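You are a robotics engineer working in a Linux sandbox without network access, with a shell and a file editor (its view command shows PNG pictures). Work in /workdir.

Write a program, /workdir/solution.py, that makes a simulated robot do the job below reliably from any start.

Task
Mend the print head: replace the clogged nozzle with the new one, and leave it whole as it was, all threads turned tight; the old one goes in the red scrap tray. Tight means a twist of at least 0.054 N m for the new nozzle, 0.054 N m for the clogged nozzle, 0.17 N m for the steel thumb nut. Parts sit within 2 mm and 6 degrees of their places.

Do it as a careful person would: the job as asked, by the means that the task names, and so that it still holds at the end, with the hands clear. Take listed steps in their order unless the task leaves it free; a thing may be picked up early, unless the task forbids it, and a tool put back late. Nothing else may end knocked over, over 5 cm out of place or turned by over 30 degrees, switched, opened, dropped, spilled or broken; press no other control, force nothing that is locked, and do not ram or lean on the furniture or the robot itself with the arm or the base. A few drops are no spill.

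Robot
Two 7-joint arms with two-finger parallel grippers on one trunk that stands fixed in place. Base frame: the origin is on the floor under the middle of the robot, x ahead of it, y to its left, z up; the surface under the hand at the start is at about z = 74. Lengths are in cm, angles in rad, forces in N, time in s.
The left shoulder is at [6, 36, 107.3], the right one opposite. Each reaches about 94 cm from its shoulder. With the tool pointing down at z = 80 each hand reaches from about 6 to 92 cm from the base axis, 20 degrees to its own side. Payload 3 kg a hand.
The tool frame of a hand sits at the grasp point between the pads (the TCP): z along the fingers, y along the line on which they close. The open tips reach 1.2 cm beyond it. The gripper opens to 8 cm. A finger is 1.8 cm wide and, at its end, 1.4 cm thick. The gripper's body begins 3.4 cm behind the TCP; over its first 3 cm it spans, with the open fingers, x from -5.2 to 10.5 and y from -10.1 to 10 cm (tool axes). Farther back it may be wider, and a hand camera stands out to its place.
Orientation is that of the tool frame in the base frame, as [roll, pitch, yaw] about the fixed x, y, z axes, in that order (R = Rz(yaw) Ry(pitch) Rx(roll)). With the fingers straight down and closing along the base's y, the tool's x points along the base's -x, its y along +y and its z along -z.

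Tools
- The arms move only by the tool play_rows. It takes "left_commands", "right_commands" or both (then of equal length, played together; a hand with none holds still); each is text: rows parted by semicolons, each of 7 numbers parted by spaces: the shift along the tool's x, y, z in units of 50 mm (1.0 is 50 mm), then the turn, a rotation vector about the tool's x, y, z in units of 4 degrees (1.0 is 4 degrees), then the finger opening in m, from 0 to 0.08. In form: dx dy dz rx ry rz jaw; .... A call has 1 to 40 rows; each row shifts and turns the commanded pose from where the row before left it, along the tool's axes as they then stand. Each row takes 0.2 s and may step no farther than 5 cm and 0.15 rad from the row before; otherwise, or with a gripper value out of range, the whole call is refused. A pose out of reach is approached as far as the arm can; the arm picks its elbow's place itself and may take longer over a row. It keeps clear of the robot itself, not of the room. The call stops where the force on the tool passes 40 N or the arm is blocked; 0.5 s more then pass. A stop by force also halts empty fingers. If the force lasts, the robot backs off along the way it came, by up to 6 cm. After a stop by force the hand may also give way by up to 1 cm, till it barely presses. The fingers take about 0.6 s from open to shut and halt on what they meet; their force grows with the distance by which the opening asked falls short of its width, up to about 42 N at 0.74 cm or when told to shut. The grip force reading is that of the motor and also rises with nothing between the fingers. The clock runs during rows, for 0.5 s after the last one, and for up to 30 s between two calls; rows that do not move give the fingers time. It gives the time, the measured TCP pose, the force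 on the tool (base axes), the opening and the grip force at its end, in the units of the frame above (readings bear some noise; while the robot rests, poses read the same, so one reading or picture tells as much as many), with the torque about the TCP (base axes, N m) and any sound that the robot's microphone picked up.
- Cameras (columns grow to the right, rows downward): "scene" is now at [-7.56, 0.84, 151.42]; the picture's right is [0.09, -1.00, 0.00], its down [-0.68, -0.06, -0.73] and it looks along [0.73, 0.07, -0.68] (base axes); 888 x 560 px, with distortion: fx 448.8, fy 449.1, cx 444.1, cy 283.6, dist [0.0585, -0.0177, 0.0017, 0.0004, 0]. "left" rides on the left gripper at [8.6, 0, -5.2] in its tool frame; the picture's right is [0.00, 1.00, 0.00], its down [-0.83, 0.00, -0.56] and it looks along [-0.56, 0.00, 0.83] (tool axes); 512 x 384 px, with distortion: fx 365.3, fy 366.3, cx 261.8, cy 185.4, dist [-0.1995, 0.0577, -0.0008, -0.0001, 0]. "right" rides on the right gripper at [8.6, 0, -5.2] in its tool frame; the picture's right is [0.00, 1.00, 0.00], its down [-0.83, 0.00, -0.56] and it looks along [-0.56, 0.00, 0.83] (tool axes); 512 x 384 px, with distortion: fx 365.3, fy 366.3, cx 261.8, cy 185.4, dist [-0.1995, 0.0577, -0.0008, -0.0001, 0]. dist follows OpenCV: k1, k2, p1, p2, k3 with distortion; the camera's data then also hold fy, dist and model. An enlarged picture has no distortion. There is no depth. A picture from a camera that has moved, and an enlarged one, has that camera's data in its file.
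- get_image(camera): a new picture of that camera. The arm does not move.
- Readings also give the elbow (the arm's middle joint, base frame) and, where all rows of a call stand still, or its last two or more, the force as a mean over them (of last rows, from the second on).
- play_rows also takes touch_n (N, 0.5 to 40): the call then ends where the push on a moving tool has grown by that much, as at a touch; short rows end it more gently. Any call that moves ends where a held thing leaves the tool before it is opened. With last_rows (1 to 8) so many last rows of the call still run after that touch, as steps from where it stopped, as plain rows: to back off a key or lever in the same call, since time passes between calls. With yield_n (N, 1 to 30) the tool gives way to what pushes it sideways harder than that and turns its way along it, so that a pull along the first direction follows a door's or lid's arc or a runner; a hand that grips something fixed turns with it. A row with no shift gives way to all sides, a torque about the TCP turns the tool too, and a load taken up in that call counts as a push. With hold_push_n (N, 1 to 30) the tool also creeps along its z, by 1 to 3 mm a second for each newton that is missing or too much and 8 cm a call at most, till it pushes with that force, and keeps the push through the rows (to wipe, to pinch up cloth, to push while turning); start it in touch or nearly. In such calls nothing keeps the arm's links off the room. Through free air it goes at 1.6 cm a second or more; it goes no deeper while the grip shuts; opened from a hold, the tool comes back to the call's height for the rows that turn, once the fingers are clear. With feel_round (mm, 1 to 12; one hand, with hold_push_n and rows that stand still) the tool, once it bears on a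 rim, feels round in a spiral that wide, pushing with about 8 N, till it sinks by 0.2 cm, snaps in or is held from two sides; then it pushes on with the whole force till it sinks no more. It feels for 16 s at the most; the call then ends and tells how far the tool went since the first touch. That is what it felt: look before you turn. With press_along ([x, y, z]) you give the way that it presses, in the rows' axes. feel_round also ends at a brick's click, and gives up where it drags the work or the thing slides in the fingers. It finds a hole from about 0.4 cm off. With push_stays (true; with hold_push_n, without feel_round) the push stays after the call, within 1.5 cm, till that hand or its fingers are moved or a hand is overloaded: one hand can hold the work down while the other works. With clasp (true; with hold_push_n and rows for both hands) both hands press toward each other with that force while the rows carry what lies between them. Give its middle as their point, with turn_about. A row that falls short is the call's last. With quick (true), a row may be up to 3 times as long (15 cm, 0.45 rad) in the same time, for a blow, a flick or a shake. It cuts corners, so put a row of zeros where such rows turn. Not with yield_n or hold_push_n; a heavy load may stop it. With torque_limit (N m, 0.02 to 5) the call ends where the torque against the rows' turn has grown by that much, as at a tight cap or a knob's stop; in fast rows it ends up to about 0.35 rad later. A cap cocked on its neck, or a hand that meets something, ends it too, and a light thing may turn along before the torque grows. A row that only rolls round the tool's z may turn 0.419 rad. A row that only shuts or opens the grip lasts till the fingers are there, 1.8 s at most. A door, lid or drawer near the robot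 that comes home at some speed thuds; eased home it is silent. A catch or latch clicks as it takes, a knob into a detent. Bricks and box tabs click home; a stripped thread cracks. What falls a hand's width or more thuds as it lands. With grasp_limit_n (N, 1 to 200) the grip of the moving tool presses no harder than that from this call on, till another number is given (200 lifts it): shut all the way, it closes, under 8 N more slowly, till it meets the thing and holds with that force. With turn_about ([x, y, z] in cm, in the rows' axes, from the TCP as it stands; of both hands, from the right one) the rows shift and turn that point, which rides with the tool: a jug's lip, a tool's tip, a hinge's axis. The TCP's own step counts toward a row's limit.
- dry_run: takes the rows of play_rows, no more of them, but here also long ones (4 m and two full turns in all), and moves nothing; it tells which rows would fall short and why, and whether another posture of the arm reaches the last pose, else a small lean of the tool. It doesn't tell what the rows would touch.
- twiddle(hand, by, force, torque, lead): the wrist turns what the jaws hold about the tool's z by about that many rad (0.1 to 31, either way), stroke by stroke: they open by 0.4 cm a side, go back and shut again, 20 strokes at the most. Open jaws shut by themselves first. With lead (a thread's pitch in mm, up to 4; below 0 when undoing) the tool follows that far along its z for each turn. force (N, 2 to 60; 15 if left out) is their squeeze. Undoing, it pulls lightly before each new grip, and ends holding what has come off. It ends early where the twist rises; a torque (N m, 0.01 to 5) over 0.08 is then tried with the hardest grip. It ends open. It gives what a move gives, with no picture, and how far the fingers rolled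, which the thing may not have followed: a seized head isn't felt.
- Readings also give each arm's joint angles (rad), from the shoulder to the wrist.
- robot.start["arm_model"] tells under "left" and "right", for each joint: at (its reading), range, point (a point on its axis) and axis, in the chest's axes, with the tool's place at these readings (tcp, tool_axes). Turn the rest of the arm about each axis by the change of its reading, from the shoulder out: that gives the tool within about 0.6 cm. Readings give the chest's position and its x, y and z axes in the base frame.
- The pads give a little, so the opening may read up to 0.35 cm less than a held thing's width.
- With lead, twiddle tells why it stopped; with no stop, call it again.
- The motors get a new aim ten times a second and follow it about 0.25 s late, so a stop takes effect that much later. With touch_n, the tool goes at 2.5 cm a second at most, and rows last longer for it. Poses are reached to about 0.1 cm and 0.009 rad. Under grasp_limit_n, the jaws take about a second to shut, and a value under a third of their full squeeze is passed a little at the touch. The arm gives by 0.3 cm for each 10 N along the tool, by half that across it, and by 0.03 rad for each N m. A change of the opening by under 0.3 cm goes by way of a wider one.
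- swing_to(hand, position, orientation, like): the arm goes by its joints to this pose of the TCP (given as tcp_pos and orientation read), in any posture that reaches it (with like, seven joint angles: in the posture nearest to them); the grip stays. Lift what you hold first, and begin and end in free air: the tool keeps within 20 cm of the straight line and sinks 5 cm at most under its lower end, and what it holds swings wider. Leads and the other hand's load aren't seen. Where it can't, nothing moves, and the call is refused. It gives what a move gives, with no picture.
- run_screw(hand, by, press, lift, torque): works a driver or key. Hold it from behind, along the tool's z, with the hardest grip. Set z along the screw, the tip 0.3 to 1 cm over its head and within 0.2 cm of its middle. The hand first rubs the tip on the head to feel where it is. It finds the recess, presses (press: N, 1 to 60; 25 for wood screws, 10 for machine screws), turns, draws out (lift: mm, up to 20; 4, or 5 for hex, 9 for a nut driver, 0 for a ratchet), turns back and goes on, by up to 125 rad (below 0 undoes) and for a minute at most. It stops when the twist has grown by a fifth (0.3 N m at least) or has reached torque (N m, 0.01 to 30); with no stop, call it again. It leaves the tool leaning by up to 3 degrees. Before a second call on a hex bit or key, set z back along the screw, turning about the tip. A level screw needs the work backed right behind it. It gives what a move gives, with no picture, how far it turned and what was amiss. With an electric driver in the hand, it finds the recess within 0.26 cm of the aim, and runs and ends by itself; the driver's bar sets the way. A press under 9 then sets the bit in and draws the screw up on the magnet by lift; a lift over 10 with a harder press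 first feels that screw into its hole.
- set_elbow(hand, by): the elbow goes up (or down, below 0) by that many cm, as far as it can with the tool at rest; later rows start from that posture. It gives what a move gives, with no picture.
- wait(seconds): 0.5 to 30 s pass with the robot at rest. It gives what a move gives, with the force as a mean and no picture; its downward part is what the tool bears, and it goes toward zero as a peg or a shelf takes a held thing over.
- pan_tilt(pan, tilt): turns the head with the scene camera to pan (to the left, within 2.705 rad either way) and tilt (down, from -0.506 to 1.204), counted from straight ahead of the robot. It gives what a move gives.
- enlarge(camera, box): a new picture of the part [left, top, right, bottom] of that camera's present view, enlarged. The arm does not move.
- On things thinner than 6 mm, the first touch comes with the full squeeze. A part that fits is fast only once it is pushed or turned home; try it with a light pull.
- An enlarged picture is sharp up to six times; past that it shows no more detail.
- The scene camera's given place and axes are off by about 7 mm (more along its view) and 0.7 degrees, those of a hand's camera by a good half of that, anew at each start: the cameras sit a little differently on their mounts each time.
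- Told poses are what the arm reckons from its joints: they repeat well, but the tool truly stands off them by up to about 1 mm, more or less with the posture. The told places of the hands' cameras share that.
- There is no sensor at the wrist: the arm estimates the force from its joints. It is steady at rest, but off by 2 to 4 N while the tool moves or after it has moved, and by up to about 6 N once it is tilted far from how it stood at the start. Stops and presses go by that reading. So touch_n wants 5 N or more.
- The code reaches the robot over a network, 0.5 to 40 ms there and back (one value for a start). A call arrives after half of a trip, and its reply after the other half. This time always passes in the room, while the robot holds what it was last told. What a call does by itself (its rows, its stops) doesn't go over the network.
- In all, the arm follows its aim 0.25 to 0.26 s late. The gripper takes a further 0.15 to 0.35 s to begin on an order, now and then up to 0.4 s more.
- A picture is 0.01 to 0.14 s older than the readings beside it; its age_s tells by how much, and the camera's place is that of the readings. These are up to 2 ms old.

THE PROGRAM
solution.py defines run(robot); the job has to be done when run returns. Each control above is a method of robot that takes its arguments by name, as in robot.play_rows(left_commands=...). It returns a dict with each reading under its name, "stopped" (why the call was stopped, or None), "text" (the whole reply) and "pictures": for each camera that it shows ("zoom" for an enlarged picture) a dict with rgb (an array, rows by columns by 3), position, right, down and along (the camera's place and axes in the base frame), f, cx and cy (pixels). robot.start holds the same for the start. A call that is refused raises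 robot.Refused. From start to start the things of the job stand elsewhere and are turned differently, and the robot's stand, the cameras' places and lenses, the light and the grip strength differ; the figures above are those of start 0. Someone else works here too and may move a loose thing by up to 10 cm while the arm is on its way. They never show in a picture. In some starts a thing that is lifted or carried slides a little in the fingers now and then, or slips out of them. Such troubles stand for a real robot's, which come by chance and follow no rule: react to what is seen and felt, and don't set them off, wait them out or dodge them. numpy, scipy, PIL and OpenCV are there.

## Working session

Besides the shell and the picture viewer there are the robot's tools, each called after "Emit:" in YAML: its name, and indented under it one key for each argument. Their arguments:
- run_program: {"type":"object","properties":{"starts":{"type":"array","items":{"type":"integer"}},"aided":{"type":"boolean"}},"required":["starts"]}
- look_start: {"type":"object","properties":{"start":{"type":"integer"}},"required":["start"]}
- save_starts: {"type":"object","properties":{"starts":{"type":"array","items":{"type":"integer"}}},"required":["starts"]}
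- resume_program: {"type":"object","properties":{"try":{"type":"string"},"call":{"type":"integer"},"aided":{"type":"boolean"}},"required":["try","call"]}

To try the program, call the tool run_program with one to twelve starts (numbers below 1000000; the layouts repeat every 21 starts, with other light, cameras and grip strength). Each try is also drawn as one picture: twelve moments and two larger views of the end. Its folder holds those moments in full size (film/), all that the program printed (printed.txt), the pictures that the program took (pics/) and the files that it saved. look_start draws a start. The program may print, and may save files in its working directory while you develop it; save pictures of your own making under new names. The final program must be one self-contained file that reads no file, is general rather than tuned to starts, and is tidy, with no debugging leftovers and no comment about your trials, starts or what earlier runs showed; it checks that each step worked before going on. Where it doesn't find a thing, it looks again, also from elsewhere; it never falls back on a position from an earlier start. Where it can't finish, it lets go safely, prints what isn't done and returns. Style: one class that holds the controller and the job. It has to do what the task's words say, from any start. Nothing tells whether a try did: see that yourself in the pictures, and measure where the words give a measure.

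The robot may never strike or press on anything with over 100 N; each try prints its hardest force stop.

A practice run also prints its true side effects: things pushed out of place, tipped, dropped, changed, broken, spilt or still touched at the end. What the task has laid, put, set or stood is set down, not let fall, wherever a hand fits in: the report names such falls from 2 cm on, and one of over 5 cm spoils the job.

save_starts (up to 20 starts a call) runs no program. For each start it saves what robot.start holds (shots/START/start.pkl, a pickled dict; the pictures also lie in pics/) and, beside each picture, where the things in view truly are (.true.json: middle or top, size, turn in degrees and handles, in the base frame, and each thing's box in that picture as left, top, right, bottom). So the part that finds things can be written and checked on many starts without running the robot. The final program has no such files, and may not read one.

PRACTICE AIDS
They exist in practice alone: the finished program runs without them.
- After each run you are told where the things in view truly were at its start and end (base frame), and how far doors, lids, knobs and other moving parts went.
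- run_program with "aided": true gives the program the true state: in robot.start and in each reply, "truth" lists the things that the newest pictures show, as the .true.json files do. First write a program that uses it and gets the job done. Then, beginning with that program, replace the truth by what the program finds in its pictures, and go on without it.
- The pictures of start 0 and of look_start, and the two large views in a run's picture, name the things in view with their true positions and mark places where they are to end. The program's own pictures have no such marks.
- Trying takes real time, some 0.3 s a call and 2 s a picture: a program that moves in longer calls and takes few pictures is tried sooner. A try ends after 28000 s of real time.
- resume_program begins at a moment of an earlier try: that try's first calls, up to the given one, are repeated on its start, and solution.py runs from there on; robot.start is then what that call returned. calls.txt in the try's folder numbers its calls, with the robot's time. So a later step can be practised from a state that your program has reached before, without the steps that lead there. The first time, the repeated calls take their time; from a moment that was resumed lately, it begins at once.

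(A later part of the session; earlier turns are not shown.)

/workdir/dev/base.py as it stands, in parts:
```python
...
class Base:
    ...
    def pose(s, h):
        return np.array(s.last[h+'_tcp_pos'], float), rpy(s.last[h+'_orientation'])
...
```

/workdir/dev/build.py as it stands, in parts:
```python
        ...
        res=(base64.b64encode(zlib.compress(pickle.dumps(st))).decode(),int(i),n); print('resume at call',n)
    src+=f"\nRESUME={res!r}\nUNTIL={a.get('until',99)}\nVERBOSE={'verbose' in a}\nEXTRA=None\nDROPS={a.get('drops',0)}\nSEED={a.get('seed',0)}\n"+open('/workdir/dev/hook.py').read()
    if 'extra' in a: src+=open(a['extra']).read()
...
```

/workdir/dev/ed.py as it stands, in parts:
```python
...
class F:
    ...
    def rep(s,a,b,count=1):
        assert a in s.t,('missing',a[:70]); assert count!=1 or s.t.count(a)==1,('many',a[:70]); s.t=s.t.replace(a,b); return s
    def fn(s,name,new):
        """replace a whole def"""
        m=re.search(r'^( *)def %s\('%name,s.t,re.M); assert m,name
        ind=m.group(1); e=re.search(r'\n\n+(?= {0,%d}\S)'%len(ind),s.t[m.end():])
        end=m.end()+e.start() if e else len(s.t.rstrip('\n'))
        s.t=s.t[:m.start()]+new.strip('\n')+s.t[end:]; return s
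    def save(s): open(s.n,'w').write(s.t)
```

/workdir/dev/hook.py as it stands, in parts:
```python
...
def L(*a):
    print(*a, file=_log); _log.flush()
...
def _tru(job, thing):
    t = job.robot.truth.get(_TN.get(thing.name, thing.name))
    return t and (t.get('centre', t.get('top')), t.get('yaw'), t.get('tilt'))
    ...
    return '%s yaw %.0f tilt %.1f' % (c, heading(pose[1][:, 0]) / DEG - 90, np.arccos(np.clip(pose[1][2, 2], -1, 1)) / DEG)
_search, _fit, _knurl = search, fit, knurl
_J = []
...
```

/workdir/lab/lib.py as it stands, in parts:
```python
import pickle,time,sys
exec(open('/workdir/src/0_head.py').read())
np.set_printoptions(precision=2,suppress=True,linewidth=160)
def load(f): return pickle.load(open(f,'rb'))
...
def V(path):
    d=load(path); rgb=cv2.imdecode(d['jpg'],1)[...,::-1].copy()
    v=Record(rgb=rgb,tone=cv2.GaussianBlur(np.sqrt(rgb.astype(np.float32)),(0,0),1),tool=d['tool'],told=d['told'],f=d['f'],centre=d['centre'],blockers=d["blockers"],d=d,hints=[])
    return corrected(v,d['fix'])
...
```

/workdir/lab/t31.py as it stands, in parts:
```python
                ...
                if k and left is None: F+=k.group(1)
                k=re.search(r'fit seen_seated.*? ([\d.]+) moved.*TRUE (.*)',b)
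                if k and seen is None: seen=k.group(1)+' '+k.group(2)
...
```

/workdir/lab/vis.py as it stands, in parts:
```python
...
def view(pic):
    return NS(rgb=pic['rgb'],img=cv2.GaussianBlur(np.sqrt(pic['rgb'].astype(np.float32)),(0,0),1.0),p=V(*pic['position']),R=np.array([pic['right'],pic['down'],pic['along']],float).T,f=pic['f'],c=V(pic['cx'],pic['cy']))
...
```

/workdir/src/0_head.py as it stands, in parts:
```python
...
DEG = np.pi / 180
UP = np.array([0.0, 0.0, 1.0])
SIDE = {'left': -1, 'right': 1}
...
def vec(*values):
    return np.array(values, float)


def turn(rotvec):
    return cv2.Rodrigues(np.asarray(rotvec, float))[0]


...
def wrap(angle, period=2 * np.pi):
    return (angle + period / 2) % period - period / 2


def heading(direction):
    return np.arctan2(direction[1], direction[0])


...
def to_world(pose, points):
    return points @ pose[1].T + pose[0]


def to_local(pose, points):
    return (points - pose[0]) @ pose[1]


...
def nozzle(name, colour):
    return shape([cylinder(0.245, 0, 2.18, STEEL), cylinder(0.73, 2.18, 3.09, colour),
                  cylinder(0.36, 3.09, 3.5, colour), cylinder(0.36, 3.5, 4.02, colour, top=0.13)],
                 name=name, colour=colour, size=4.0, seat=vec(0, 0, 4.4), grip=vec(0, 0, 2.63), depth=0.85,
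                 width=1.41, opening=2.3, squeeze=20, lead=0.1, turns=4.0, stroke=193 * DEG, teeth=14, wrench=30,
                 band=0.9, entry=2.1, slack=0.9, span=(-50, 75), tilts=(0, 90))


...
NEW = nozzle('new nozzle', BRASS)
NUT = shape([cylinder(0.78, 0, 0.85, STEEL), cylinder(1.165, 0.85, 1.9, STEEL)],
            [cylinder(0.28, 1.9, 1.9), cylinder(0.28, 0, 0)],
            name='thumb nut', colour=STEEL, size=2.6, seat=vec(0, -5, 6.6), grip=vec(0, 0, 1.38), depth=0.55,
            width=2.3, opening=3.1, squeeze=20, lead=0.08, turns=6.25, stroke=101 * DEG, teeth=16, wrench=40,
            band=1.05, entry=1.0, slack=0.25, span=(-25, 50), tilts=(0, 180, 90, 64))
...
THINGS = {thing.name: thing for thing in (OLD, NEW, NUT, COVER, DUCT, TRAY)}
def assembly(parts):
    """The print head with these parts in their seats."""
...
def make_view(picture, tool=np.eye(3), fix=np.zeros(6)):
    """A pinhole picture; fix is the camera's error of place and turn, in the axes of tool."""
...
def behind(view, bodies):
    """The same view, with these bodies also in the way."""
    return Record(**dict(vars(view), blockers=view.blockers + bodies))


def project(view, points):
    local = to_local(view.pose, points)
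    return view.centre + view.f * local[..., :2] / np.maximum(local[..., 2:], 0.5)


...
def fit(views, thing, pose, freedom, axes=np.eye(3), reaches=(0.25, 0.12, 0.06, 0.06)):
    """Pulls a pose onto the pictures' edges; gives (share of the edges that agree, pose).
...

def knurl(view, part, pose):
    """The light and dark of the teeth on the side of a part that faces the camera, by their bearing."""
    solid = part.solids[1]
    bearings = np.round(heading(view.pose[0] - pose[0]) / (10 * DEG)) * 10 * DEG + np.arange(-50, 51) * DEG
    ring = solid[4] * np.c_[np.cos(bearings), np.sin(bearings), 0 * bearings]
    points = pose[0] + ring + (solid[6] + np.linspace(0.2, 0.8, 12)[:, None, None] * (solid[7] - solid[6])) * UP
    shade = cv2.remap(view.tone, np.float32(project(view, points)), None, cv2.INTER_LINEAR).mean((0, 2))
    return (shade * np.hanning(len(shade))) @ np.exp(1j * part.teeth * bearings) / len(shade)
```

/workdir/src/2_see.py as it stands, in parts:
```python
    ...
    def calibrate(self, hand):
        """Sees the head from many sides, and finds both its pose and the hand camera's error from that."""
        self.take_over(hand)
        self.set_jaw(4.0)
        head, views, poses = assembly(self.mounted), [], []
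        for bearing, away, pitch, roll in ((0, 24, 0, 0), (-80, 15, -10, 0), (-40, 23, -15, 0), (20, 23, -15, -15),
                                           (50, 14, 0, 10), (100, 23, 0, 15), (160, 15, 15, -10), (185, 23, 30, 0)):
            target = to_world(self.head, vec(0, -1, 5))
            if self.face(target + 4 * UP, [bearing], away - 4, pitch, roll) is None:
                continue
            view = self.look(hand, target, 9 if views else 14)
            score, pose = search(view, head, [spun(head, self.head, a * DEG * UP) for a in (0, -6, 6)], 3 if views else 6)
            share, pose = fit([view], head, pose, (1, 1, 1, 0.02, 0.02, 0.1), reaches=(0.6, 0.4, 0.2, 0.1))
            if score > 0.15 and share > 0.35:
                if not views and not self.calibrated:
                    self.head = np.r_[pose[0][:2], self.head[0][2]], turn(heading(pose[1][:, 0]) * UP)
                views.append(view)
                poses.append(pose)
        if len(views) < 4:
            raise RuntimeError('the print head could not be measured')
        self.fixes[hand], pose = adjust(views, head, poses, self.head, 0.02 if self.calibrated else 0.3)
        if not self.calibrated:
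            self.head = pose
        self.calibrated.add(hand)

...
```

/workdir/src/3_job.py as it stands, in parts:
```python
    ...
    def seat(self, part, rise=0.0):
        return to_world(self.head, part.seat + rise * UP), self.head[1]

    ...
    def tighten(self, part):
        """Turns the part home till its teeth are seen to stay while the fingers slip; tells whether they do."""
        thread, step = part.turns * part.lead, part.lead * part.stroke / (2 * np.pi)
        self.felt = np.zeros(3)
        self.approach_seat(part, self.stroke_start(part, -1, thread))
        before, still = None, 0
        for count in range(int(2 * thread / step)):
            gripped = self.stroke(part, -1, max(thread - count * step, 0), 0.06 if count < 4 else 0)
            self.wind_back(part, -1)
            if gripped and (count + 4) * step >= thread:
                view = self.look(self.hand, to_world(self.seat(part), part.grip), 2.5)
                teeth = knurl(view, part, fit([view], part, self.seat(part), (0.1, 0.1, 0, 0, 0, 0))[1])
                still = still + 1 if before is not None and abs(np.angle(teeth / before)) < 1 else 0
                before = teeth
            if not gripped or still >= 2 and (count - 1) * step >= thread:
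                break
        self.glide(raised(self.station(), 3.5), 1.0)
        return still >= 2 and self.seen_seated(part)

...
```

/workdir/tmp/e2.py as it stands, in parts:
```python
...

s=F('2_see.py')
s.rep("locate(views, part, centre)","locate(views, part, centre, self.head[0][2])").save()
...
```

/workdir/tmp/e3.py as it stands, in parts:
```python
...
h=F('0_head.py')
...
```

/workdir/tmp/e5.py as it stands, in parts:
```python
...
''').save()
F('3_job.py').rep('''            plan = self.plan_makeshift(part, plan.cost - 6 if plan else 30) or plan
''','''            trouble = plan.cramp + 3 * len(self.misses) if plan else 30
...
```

```bash
cd /workdir; sed -n '/> tighten/,$p' runs/045_start101/log.txt | grep "stroke\|knurl\|fit tighten" | sed 's/moved.*TRUE/TRUE/' | cut -c1-150; echo; grep "fit tighten new" runs/044_start101/log.txt | sed 's/.*moved/moved/' | cut -c1-150; for s in 100 102 109 110 111; do echo $s $(grep "fit tighten new" runs/044_start$s/log.txt | sed 's/.*TRUE.*\], //; s/, .*//') " | " $(grep "fit tighten thumb" runs/044_start$s/log.txt | sed 's/.*TRUE.*\], //; s/, .*//'); done
```

```text
   #179 t391 stroke tighten [76.03, 10.88, 82.38] F [7.7, 0.5, 1.1] w 1.39 T 0.07  
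   #181 t398 stroke tighten [76.04, 10.88, 82.3] F [4.9, 1.5, 0.3] w 1.39 T 0.1  
   #183 t405 stroke tighten [75.95, 10.9, 82.24] F [-2.0, 4.4, 1.1] w 1.39 T -0.03  
   #185 t412 stroke tighten [76.0, 10.91, 82.25] F [-0.4, 2.0, 3.7] w 1.39 T 0.1  
   #187 t418 stroke tighten [75.98, 10.9, 82.11] F [0.7, 1.4, -0.2] w 1.39 T 0.05  
      fit tighten new nozzle v189 0.54 TRUE ([76.0, 11.0, 80.5], 171.0, 0)
      knurl 0.063 -43
   #190 t425 stroke tighten [75.97, 10.92, 82.02] F [5.0, 0.8, 0.8] w 1.39 T 0.11  
      fit tighten new nozzle v192 0.59 TRUE ([76.0, 11.0, 80.5], -23.0, 0)
      knurl 0.054 54
   #193 t432 stroke tighten [76.0, 10.9, 82.05] F [0.4, 1.8, 0.8] w 1.39 T 0.07  
      fit tighten new nozzle v195 0.47 TRUE ([76.0, 11.0, 80.4], 144.0, 0)
      knurl 0.030 -163
   #196 t439 stroke tighten [75.98, 10.9, 82.04] F [1.2, 1.7, 1.6] w 1.39 T 0.03  
      fit tighten new nozzle v198 0.54 TRUE ([76.0, 11.0, 80.4], 57.0, 0)
      knurl 0.047 86
   #199 t445 stroke tighten [75.94, 10.88, 82.0] F [-0.6, 2.2, 1.1] w 1.39 T 0.3  
      fit tighten new nozzle v201 0.49 TRUE ([76.0, 11.0, 80.4], 57.0, 0)
      knurl 0.032 141
   #202 t452 stroke tighten [75.9, 10.92, 81.98] F [0.0, 0.6, 0.4] w 1.39 T 0.16  
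      fit tighten new nozzle v204 0.55 TRUE ([76.0, 11.0, 80.4], 57.0, 0)
      knurl 0.030 149

moved [0.03 0.02 0.  ] [75.93 10.99 80.5 ] yaw -90 tilt 0.0 TRUE ([76.0, 11.0, 80.5], 173.0, 0)
moved [-0.06  0.03  0.  ] [75.85 11.   80.5 ] yaw -90 tilt 0.0 TRUE ([76.0, 11.0, 80.5], -21.0, 0)
moved [ 0.01 -0.05  0.  ] [75.92 10.92 80.5 ] yaw -90 tilt 0.0 TRUE ([76.0, 11.0, 80.4], 146.0, 0)
moved [-0.02 -0.04  0.  ] [75.88 10.94 80.5 ] yaw -90 tilt 0.0 TRUE ([76.0, 11.0, 80.4], 43.0, 0)
moved [ 0.14 -0.03  0.  ] [76.04 10.95 80.5 ] yaw -90 tilt 0.0 TRUE ([76.0, 11.0, 80.4], 43.0, 0)
moved [ 0.14 -0.02  0.  ] [76.04 10.95 80.5 ] yaw -90 tilt 0.0 TRUE ([76.0, 11.0, 80.4], 43.0, 0)
moved [0.18 0.02 0.  ] [76.08 11.   80.5 ] yaw -90 tilt 0.0 TRUE ([76.0, 11.0, 80.4], 43.0, 0)
moved [-0.07 -0.03  0.  ] [75.84 10.94 80.5 ] yaw -90 tilt 0.0 TRUE ([76.0, 11.0, 80.4], 43.0, 0)
moved [ 0.   -0.02  0.  ] [75.91 10.95 80.5 ] yaw -90 tilt 0.0 TRUE ([76.0, 11.0, 80.4], 43.0, 0)
moved [ 0.12 -0.07  0.  ] [76.02 10.9  80.5 ] yaw -90 tilt 0.0 TRUE ([76.0, 11.0, 80.4], 43.0, 0)
100 20.0 -172.0 -6.0 -96.0 -96.0 -96.0  |  162.0 61.0 -8.0 -9.0 -10.0 -12.0 -12.0 -12.0
102 40.0 -154.0 14.0 -74.0 -74.0 -74.0  |  134.0 33.0 -37.0 -37.0 -38.0 -39.0
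109 137.0 -57.0 110.0 21.0 21.0 21.0  |  125.0 24.0 -48.0 -48.0 -48.0 -49.0
110 16.0 -177.0 -11.0 -96.0 -96.0 -96.0  |  161.0 59.0 0.0 -1.0 -2.0 -4.0
111 -169.0 -3.0 166.0 75.0 75.0 75.0  |  137.0 35.0 -41.0 -42.0 -42.0 -42.0 -43.0
```

```bash
cd /workdir; cat > lab/t39.py <<'EOF'
exec(open('/workdir/lab/lib.py').read())
import re,collections
E=collections.defaultdict(list)
def knurl2(view, part, pose):
    solid = part.solids[1]
    bearings = np.round(heading(view.pose[0] - pose[0]) / (10 * DEG)) * 10 * DEG + np.arange(-50, 51) * DEG
    ring = solid[4] * np.c_[np.cos(bearings), np.sin(bearings), 0 * bearings]
    points = pose[0] + ring + (solid[6] + np.linspace(0.2, 0.8, 12)[:, None, None] * (solid[7] - solid[6])) * UP
    shade = cv2.remap(view.tone, np.float32(project(view, points)), None, cv2.INTER_LINEAR).mean((0, 2))
    shade = shade - np.polyval(np.polyfit(bearings, shade, 2), bearings)
    return (shade * np.hanning(len(shade))) @ np.exp(1j * part.teeth * bearings) / len(shade)
for d in sorted(sum((glob.glob('runs/'+a) for a in sys.argv[1:]),[])):
    log=open(d+'/log.txt').read()
    for part in (NEW,NUT):
        ids=re.findall(r'fit tighten %s v(\d+).*TRUE \(\[.*?\], (\S+),'%part.name,log); R=collections.defaultdict(list); Y=[]; last=None
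        for n,y in ids:
            v=V(f'{d}/view_{n}.pkl'); h=v.d['head']; seat=(to_world(h,part.seat),h[1]); Y.append(float(y))
            M=[THINGS[k] for k in v.d['mounted']]
            b=behind(v,[(assembly([m for m in M if m is not part]),h)])
            P={'old':fit([v],part,seat,(0.1,0.1,0,0,0,0))[1],'hid':fit([b],part,seat,(0.1,0.1,0,0,0,0))[1],'hidz':fit([b],part,seat,(0.1,0.1,0.1,0,0,0))[1]}
            q=fit([v],assembly(M),h,(0.1,0.1,0.1,0,0,0))[1]; P['allz']=(to_world(q,part.seat),q[1])
            last=P['track']=fit([b],part,last or P['hidz'],(0.05,0.05,0.05,0,0,0),reaches=(0.12,0.06,0.06))[1]
            for k,p in P.items(): R[k].append(knurl(v,part,p)); R[k+'2'].append(knurl2(v,part,p))
        for k,A in R.items():
            for a,b,y0,y1 in zip(A,A[1:],Y,Y[1:]):
                E[part.name,k,'still' if abs(y1-y0)<1.5 else 'turn' if abs(abs(wrap((y1-y0)*DEG))-abs(wrap(part.stroke)))<4*DEG else 'x'].append(abs(np.angle(b/a))/DEG)
for k in sorted(E):
    if k[2]!='x': print(k,len(E[k]),np.percentile(E[k],[0,10,50,90,100]).round(),'over' if k[2]=='still' else 'under',((np.array(E[k])>57)==(k[2]=='still')).sum())
EOF
python3 lab/t39.py '044*' '042*' '040*'
```

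```text
('new nozzle', 'allz', 'still') 78 [  0.   2.  15. 110. 156.] over 19
('new nozzle', 'allz', 'turn') 62 [  1.  35. 130. 170. 179.] under 12
('new nozzle', 'allz2', 'still') 78 [  0.   2.  14. 135. 155.] over 23
('new nozzle', 'allz2', 'turn') 62 [ 18.  49. 150. 173. 180.] under 8
('new nozzle', 'hid', 'still') 78 [  1.   4.  21.  90. 170.] over 16
('new nozzle', 'hid', 'turn') 62 [ 17.  46. 136. 174. 179.] under 9
('new nozzle', 'hid2', 'still') 78 [  1.   3.  19.  94. 161.] over 19
('new nozzle', 'hid2', 'turn') 62 [  6.  64. 144. 174. 178.] under 4
('new nozzle', 'hidz', 'still') 78 [  0.   3.  19.  93. 157.] over 18
('new nozzle', 'hidz', 'turn') 62 [  1.  33. 134. 175. 180.] under 12
('new nozzle', 'hidz2', 'still') 78 [  0.   2.  18. 115. 160.] over 18
('new nozzle', 'hidz2', 'turn') 62 [ 14.  55. 145. 174. 179.] under 7
('new nozzle', 'old', 'still') 78 [  2.   4.  22.  90. 166.] over 15
('new nozzle', 'old', 'turn') 62 [ 16.  44. 129. 172. 178.] under 9
('new nozzle', 'old2', 'still') 78 [  1.   3.  19. 101. 157.] over 20
('new nozzle', 'old2', 'turn') 62 [  8.  67. 149. 174. 177.] under 5
('new nozzle', 'track', 'still') 78 [  0.   4.  25. 123. 167.] over 23
('new nozzle', 'track', 'turn') 62 [  1.  24. 123. 175. 180.] under 11
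('new nozzle', 'track2', 'still') 78 [  0.   6.  25. 142. 172.] over 20
('new nozzle', 'track2', 'turn') 62 [  8.  43. 139. 174. 179.] under 10
('thumb nut', 'allz', 'still') 75 [  0.   2.   6.  30. 158.] over 3
('thumb nut', 'allz', 'turn') 27 [ 80. 112. 146. 170. 178.] under 0
('thumb nut', 'allz2', 'still') 75 [ 0.  1.  8. 26. 64.] over 2
('thumb nut', 'allz2', 'turn') 27 [ 96. 126. 157. 178. 180.] under 0
('thumb nut', 'hid', 'still') 75 [  0.   1.   8.  30. 141.] over 3
('thumb nut', 'hid', 'turn') 27 [ 66. 110. 156. 170. 178.] under 0
('thumb nut', 'hid2', 'still') 75 [ 0.  1.  7. 30. 44.] over 0
('thumb nut', 'hid2', 'turn') 27 [104. 127. 161. 174. 178.] under 0
('thumb nut', 'hidz', 'still') 75 [ 0.  1.  6. 20. 66.] over 1
('thumb nut', 'hidz', 'turn') 27 [ 69. 114. 154. 167. 177.] under 0
('thumb nut', 'hidz2', 'still') 75 [ 0.  2.  8. 24. 51.] over 0
('thumb nut', 'hidz2', 'turn') 27 [103. 125. 163. 173. 180.] under 0
('thumb nut', 'old', 'still') 75 [  0.   1.   8.  30. 141.] over 3
('thumb nut', 'old', 'turn') 27 [ 66. 110. 156. 170. 178.] under 0
('thumb nut', 'old2', 'still') 75 [ 0.  1.  7. 30. 44.] over 0
('thumb nut', 'old2', 'turn') 27 [104. 127. 161. 174. 178.] under 0
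('thumb nut', 'track', 'still') 75 [  0.   2.  12.  51. 144.] over 7
('thumb nut', 'track', 'turn') 27 [ 75. 117. 145. 171. 177.] under 0
('thumb nut', 'track2', 'still') 75 [ 1.  2. 12. 41. 75.] over 3
('thumb nut', 'track2', 'turn') 27 [101. 123. 157. 171. 175.] under 0
```

```bash
cd /workdir; cat > lab/t40.py <<'EOF'
exec(open('/workdir/lab/lib.py').read())
import re,collections
E=collections.defaultdict(list)
def teeth(view, part, pose, margin, mode):
    solid=part.solids[1]
    across=np.cross(UP,view.pose[0]-pose[0]); across/=np.linalg.norm(across); toward=np.cross(across,UP)
    xs=np.arange(-solid[4]*1.1-margin,solid[4]*1.1+margin+.005,0.01); zs=np.arange(solid[6]-margin+.2,solid[7]+margin+0.405,0.01)
    points=pose[0]+0.7*solid[4]*toward+xs[:,None]*across+zs[:,None,None]*UP
    im=cv2.remap(view.tone,np.float32(project(view,points)),None,cv2.INTER_LINEAR)
    if mode==0: return cv2.Sobel(cv2.GaussianBlur(im,(0,0),1.5),-1,1,0)
    g=cv2.Sobel(cv2.GaussianBlur(im,(0,0),1.5),-1,1,0)
    if mode==1: return np.tanh(g/0.5)
    if mode==2: return np.tanh(g.mean(-1)/0.25)
for d in sorted(sum((glob.glob('runs/'+a) for a in sys.argv[1:]),[])):
    log=open(d+'/log.txt').read()
    for part in (NEW,NUT):
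        ids=re.findall(r'fit tighten %s v(\d+).*TRUE \(\[.*?\], (\S+),'%part.name,log); Vs=[V(f'{d}/view_{n}.pkl') for n,y in ids]; Y=[float(y) for n,y in ids]
        for a,b,y0,y1 in zip(Vs,Vs[1:],Y,Y[1:]):
            h=a.d['head']; seat=(to_world(h,part.seat),h[1])
            for mode in range(3):
                r=cv2.matchTemplate(teeth(b,part,seat,.2,mode),teeth(a,part,seat,0,mode),cv2.TM_CCOEFF_NORMED).max()
                E[part.name,mode,'still' if abs(y1-y0)<1.5 else 'turn' if abs(abs(wrap((y1-y0)*DEG))-abs(wrap(part.stroke)))<4*DEG else 'x'].append(r)
for k in sorted(E):
    print(k,len(E[k]),np.percentile(E[k],[0,5,10,50,90,95,100]))
EOF
python3 lab/t40.py '044*' '042*' '040*'
```

```text
('new nozzle', 0, 'still') 78 [0.87 0.92 0.93 0.97 0.99 0.99 0.99]
('new nozzle', 0, 'turn') 62 [0.24 0.31 0.32 0.57 0.71 0.74 0.75]
('new nozzle', 0, 'x') 33 [0.34 0.36 0.37 0.67 0.78 0.87 0.96]
('new nozzle', 1, 'still') 78 [0.85 0.88 0.89 0.92 0.95 0.96 0.97]
('new nozzle', 1, 'turn') 62 [0.18 0.25 0.28 0.36 0.44 0.45 0.46]
('new nozzle', 1, 'x') 33 [0.22 0.28 0.3  0.41 0.57 0.84 0.91]
('new nozzle', 2, 'still') 78 [0.82 0.85 0.86 0.9  0.93 0.94 0.96]
('new nozzle', 2, 'turn') 62 [0.19 0.24 0.28 0.36 0.45 0.47 0.47]
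('new nozzle', 2, 'x') 33 [0.23 0.28 0.29 0.42 0.58 0.81 0.89]
('thumb nut', 0, 'still') 75 [0.71 0.78 0.8  0.89 0.95 0.97 0.97]
('thumb nut', 0, 'turn') 27 [0.14 0.15 0.18 0.51 0.63 0.65 0.66]
('thumb nut', 0, 'x') 37 [0.18 0.28 0.44 0.71 0.9  0.93 0.97]
('thumb nut', 1, 'still') 75 [0.68 0.77 0.79 0.86 0.93 0.93 0.96]
('thumb nut', 1, 'turn') 27 [0.16 0.17 0.19 0.24 0.31 0.34 0.36]
('thumb nut', 1, 'x') 37 [0.16 0.28 0.31 0.59 0.85 0.87 0.94]
('thumb nut', 2, 'still') 75 [0.68 0.74 0.75 0.83 0.91 0.92 0.94]
('thumb nut', 2, 'turn') 27 [0.15 0.18 0.18 0.24 0.32 0.37 0.39]
('thumb nut', 2, 'x') 37 [0.17 0.27 0.32 0.59 0.82 0.85 0.92]
```

```bash
cd /workdir; cat > tmp/e1.py <<'EOF'
import sys; sys.path.insert(0,'/workdir/dev')
from ed import F
f=F('0_head.py')
f.fn('knurl','''
def knurl(view, part, pose, margin):
    """The upright edges on the knurled side of a part that faces the camera, as a picture true to scale."""
    r, z0, z1 = part.solids[1, [4, 6, 7]]
    z, y = np.mgrid[z0 + 0.2 - margin:z1 + 0.4 + margin:0.01, -1.1 * r - margin:1.1 * r + margin:0.01]
    facing = pose[0], turn(heading(view.pose[0] - pose[0]) * UP)
    pixels = project(view, to_world(facing, np.dstack([np.full_like(y, 0.7 * r), y, z])))
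    shade = cv2.GaussianBlur(cv2.remap(view.tone, np.float32(pixels), None, cv2.INTER_LINEAR), (0, 0), 1.5)
    return np.tanh(2 * cv2.Sobel(shade, -1, 1, 0))


def stayed(before, after, part, pose):
    """Whether two views show the knurl alike. A stroke that the part follows puts its teeth where the gaps were."""
    likeness = cv2.matchTemplate(knurl(after, part, pose, 0.2), knurl(before, part, pose, 0), cv2.TM_CCOEFF_NORMED)
    return likeness.max() > 0.57
''')
f.rep(" teeth=14,","").rep(" teeth=16,","").save()
f=F('3_job.py')
f.rep("""                teeth = knurl(view, part, fit([view], part, self.seat(part), (0.1, 0.1, 0, 0, 0, 0))[1])
                still = still + 1 if before is not None and abs(np.angle(teeth / before)) < 1 else 0
                before = teeth
""","""                still = still + 1 if before and stayed(before, view, part, self.seat(part)) else 0
                before = view
""").save()
f=F('2_see.py')
f.rep("if score > 0.15 and share > 0.35:","if score > 0.1 and share > 0.45:").save()
s=open('/workdir/dev/hook.py').read()
s=s.replace("_search, _fit, _knurl = search, fit, knurl","_search, _fit, _stayed = search, fit, stayed")
s=s.replace("""def knurl(view, part, pose):
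    r = _knurl(view, part, pose); L('      knurl %.3f %.0f' % (abs(r), np.angle(r) / DEG)); return r
""","""def stayed(a, b, part, pose):
    r = cv2.matchTemplate(knurl(b, part, pose, 0.2), knurl(a, part, pose, 0), cv2.TM_CCOEFF_NORMED).max()
    L('      knurl %.3f' % r, 'v%d' % b.id, 'TRUE', _tru(_J[0], part)); return _stayed(a, b, part, pose)
""")
open('/workdir/dev/hook.py','w').write(s)
EOF
python3 tmp/e1.py; python3 lab/t9.py 44/111:317 44/111:205 44/101:230 44/103:222 44/108:320 44/108:158 44/104:167 44/101:253; grep -c . runs/044_start111/log.txt; cat lab/t21.py
```

```text
305
exec(open('/workdir/lab/lib.py').read())
exec(''.join(open(f).read() for f in sorted(glob.glob('/workdir/src/[1-9]_*.py'))))
import re
from multiprocessing import Pool
def one(f):
    v=V(f); d=v.d
    if d['who']!='set_in' or d['held'] is None: return
    j=Repair.__new__(Repair); j.now=d['now']; j.hand=d['camera']; j.held=d['held']; j.held.part=part=THINGS[j.held.part.name]
    t=tr(list(d['truth'].values()),part.name.split()[-1] if part is not NEW else 'new')
    if not t: return
    hd=d['head']; log=open(f.rsplit('/',1)[0]+'/log.txt').read()
    c0=to_world(j.load_pose(),part.grip); t0=time.time()
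    shares=[]; g=globals(); _f=g['fit']
    def ff(*a,**k):
        r=_f(*a,**k); shares.append(r[0]); return r
    g['fit']=ff; ok=j.check_load(v); g['fit']=_f
    p=j.load_pose(); c=to_world(p,vec(0.45,-0.8,1) if part is DUCT else part.solids[:,7].max()/2*UP)
    pitch=np.arctan2(j.tool()[1][2,0],-j.tool()[1][2,2])/DEG
    err=c-vec(*t['centre'])
    return '%s %s pitch %.0f ok %d first %.2f best %.2f n %d moved %s err %s tilt %.0f/%s %.1fs'%(f[5:-4],part.name.split()[-1],pitch,ok,shares[0],max(shares),len(shares),to_world(p,part.grip)-c0,err,np.arccos(p[1][2,2])/DEG,t.get('tilt'),time.time()-t0),abs(pitch)>25 or shares[0]<0.75
fs=[]
for d in sorted(sum((glob.glob('runs/'+a) for a in sys.argv[1:]),[])):
    try: fs+=['%s/view_%s.pkl'%(d,n) for n in re.findall(r'fit check_load .*? v(\d+)',open(d+'/log.txt').read())]
    except: pass
with Pool(4) as P:
    for r in P.map(one,fs):
        if r and r[1]: print(r[0])Traceback (most recent call last):
  File "/workdir/lab/t9.py", line 5, in <module>
    v=V(f'{run}/view_{n}.pkl'); ims.append(cv2.resize(np.ascontiguousarray(v.rgb[...,::-1]),(480,int(480*v.rgb.shape[0]/v.rgb.shape[1])),interpolation=cv2.INTER_AREA))
  File "<string>", line 21, in V
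  File "<string>", line 4, in load
FileNotFoundError: [Errno 2] No such file or directory: 'runs/044_start111/view_317.pkl'
```

```bash
cd /workdir; sed -i 's/Pool(4)/Pool(2)/' lab/t21.py; python3 lab/t21.py '044*'; grep -h "fit tighten" runs/044_start111/log.txt | awk '{print $5}' | tr '\n' ' '; python3 - <<'EOF'
exec(open('/workdir/lab/lib.py').read())
import re
for d in sorted(glob.glob('runs/04[024]*')):
    log=open(d+'/log.txt').read(); out=[]
    for part in (NEW,NUT):
        ids=re.findall(r'fit tighten %s v(\d+)'%part.name,log)
        if not ids: continue
        v=V(f'{d}/view_{ids[-1]}.pkl'); h=v.d['head']; out.append(project(v,to_world(h,part.seat+part.grip)).round())
    if out and max(o[1] for o in out)>220: print(d,out)
EOF
```

```text
044_start101/view_230 cover pitch 0 ok 1 first 0.58 best 0.92 n 9 moved [-0.14  0.08  0.21] err [-0.17 -0.05  0.27] tilt 1/0 0.4s
044_start101/view_253 duct pitch -0 ok 1 first 0.64 best 0.76 n 9 moved [-0.11  0.05  0.22] err [-0.09 -0.02  0.34] tilt 0/0 0.6s
044_start101/view_282 nut pitch -0 ok 1 first 0.65 best 0.90 n 9 moved [-0.05  0.19  0.09] err [-0.16 -0.13  0.16] tilt 2/0 0.3s
044_start102/view_165 nozzle pitch 0 ok 1 first 0.72 best 0.83 n 9 moved [0.1  0.07 0.05] err [0.17 0.   0.16] tilt 1/2 0.3s
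044_start102/view_244 duct pitch -0 ok 1 first 0.74 best 0.93 n 9 moved [ 0.15 -0.04 -0.02] err [ 0.13 -0.08  0.08] tilt 0/0 0.8s
044_start103/view_222 cover pitch -0 ok 1 first 0.58 best 0.98 n 9 moved [-0.08  0.09  0.03] err [-0.07  0.07  0.01] tilt 1/0 0.5s
044_start104/view_167 nozzle pitch 0 ok 1 first 0.62 best 0.83 n 9 moved [-0.03 -0.15  0.01] err [-0.04 -0.14  0.18] tilt 2/2 0.5s
044_start107/view_156 nozzle pitch 50 ok 1 first 0.90 best 0.90 n 1 moved [ 0.04  0.01 -0.01] err [-0.02  0.06  0.31] tilt 1/3 0.0s
044_start107/view_164 nozzle pitch 50 ok 1 first 0.93 best 0.93 n 1 moved [ 0.05 -0.01 -0.04] err [0.03 0.07 0.24] tilt 1/1 0.0s
044_start108/view_158 nozzle pitch -1 ok 1 first 0.57 best 0.85 n 9 moved [ 0.1  -0.11 -0.12] err [ 0.17 -0.09  0.01] tilt 0/2 0.3s
044_start108/view_312 duct pitch -0 ok 1 first 0.61 best 0.69 n 9 moved [ 0.01 -0.09  0.04] err [-0.   -0.18  0.09] tilt 2/0 0.5s
044_start108/view_320 duct pitch -2 ok 1 first 0.55 best 0.67 n 9 moved [ 0.06  0.26 -0.19] err [ 0.08  0.07 -0.12] tilt 3/2 0.7s
044_start110/view_158 nozzle pitch 0 ok 1 first 0.73 best 0.83 n 9 moved [-0.04  0.08  0.02] err [-0.15 -0.08  0.17] tilt 1/2 0.4s
v183 v186 v189 v192 v195 v198 v309 v312 v315 v318 v321 v324 v327 runs/040_start47 [array([251., 202.]), array([255., 239.])]
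runs/040_start52 [array([259., 232.]), array([251., 262.])]
runs/040_start54 [array([266., 252.]), array([264., 274.])]
runs/040_start68 [array([268., 212.]), array([270., 228.])]
runs/040_start69 [array([239., 236.]), array([242., 257.])]
runs/042_start44 [array([252., 210.]), array([254., 230.])]
runs/042_start58 [array([252., 238.])]
runs/044_start100 [array([260., 252.]), array([265., 289.])]
runs/044_start101 [array([261., 194.]), array([265., 222.])]
runs/044_start102 [array([256., 213.]), array([248., 239.])]
runs/044_start103 [array([253., 258.]), array([251., 276.])]
runs/044_start104 [array([259., 227.]), array([256., 240.])]
runs/044_start105 [array([248., 224.]), array([252., 253.])]
runs/044_start106 [array([256., 195.]), array([248., 238.])]
runs/044_start107 [array([269., 195.]), array([266., 228.])]
runs/044_start108 [array([256., 239.]), array([263., 267.])]
runs/044_start110 [array([257., 237.]), array([254., 264.])]
runs/044_start111 [array([248., 301.]), array([255., 325.])]
```

```bash
cd /workdir; python3 - <<'EOF'
exec(open('/workdir/lab/lib.py').read())
rows=[]
for f in glob.glob('runs/04*/state_0.pkl')+glob.glob('runs/039*/state_0.pkl')+glob.glob('runs/032*/state_0.pkl'):
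    try: n,st=load(f)
    except: continue
    for h in SIDE:
        v=st['lenses'][h]; p=to_local(st['mounts'][h],vec(0,0,0)); rows.append((round(v.centre[1]+v.f*p[1]/p[2]),round(v.f),st['mounts'][h][0].round(1).tolist(),st['mounts'][h][1][:,2].round(2).tolist(),f[5:-12],h))
for f in glob.glob('shots/*/start.pkl'):
    s=load(f)
    for h in SIDE:
        v=make_view(s['pictures'][h]); t=vec(*s[h+'_tcp_pos']); rows.append((round(project(v,t)[1]),round(v.f),f,h))
rows.sort(key=lambda r:r[0]); print(len(rows),np.percentile([r[0] for r in rows],[0,10,50,90,100])); [print(r) for r in rows[-6:]+rows[:2]]
EOF
```

```text
156 [345. 348. 353. 356. 359.]
(357, 365, [8.7, -0.0, -5.1], [-0.56, -0.0, 0.83], '032_start35', 'right')
(357, 365, 'shots/21/start.pkl', 'right')
(357, 365, 'shots/6/start.pkl', 'right')
(357, 365, 'shots/14/start.pkl', 'right')
(357, 365, 'shots/22/start.pkl', 'right')
(359, 365, [8.4, 0.1, -4.9], [-0.56, -0.0, 0.83], '032_start51', 'left')
(345, 365, [8.5, -0.1, -5.3], [-0.56, 0.0, 0.83], '032_start43', 'left')
(345, 365, 'shots/7/start.pkl', 'left')
```

```bash
cd /workdir; python3 dev/build.py drops=0.15 seed=5
```

```text
(no output)
```

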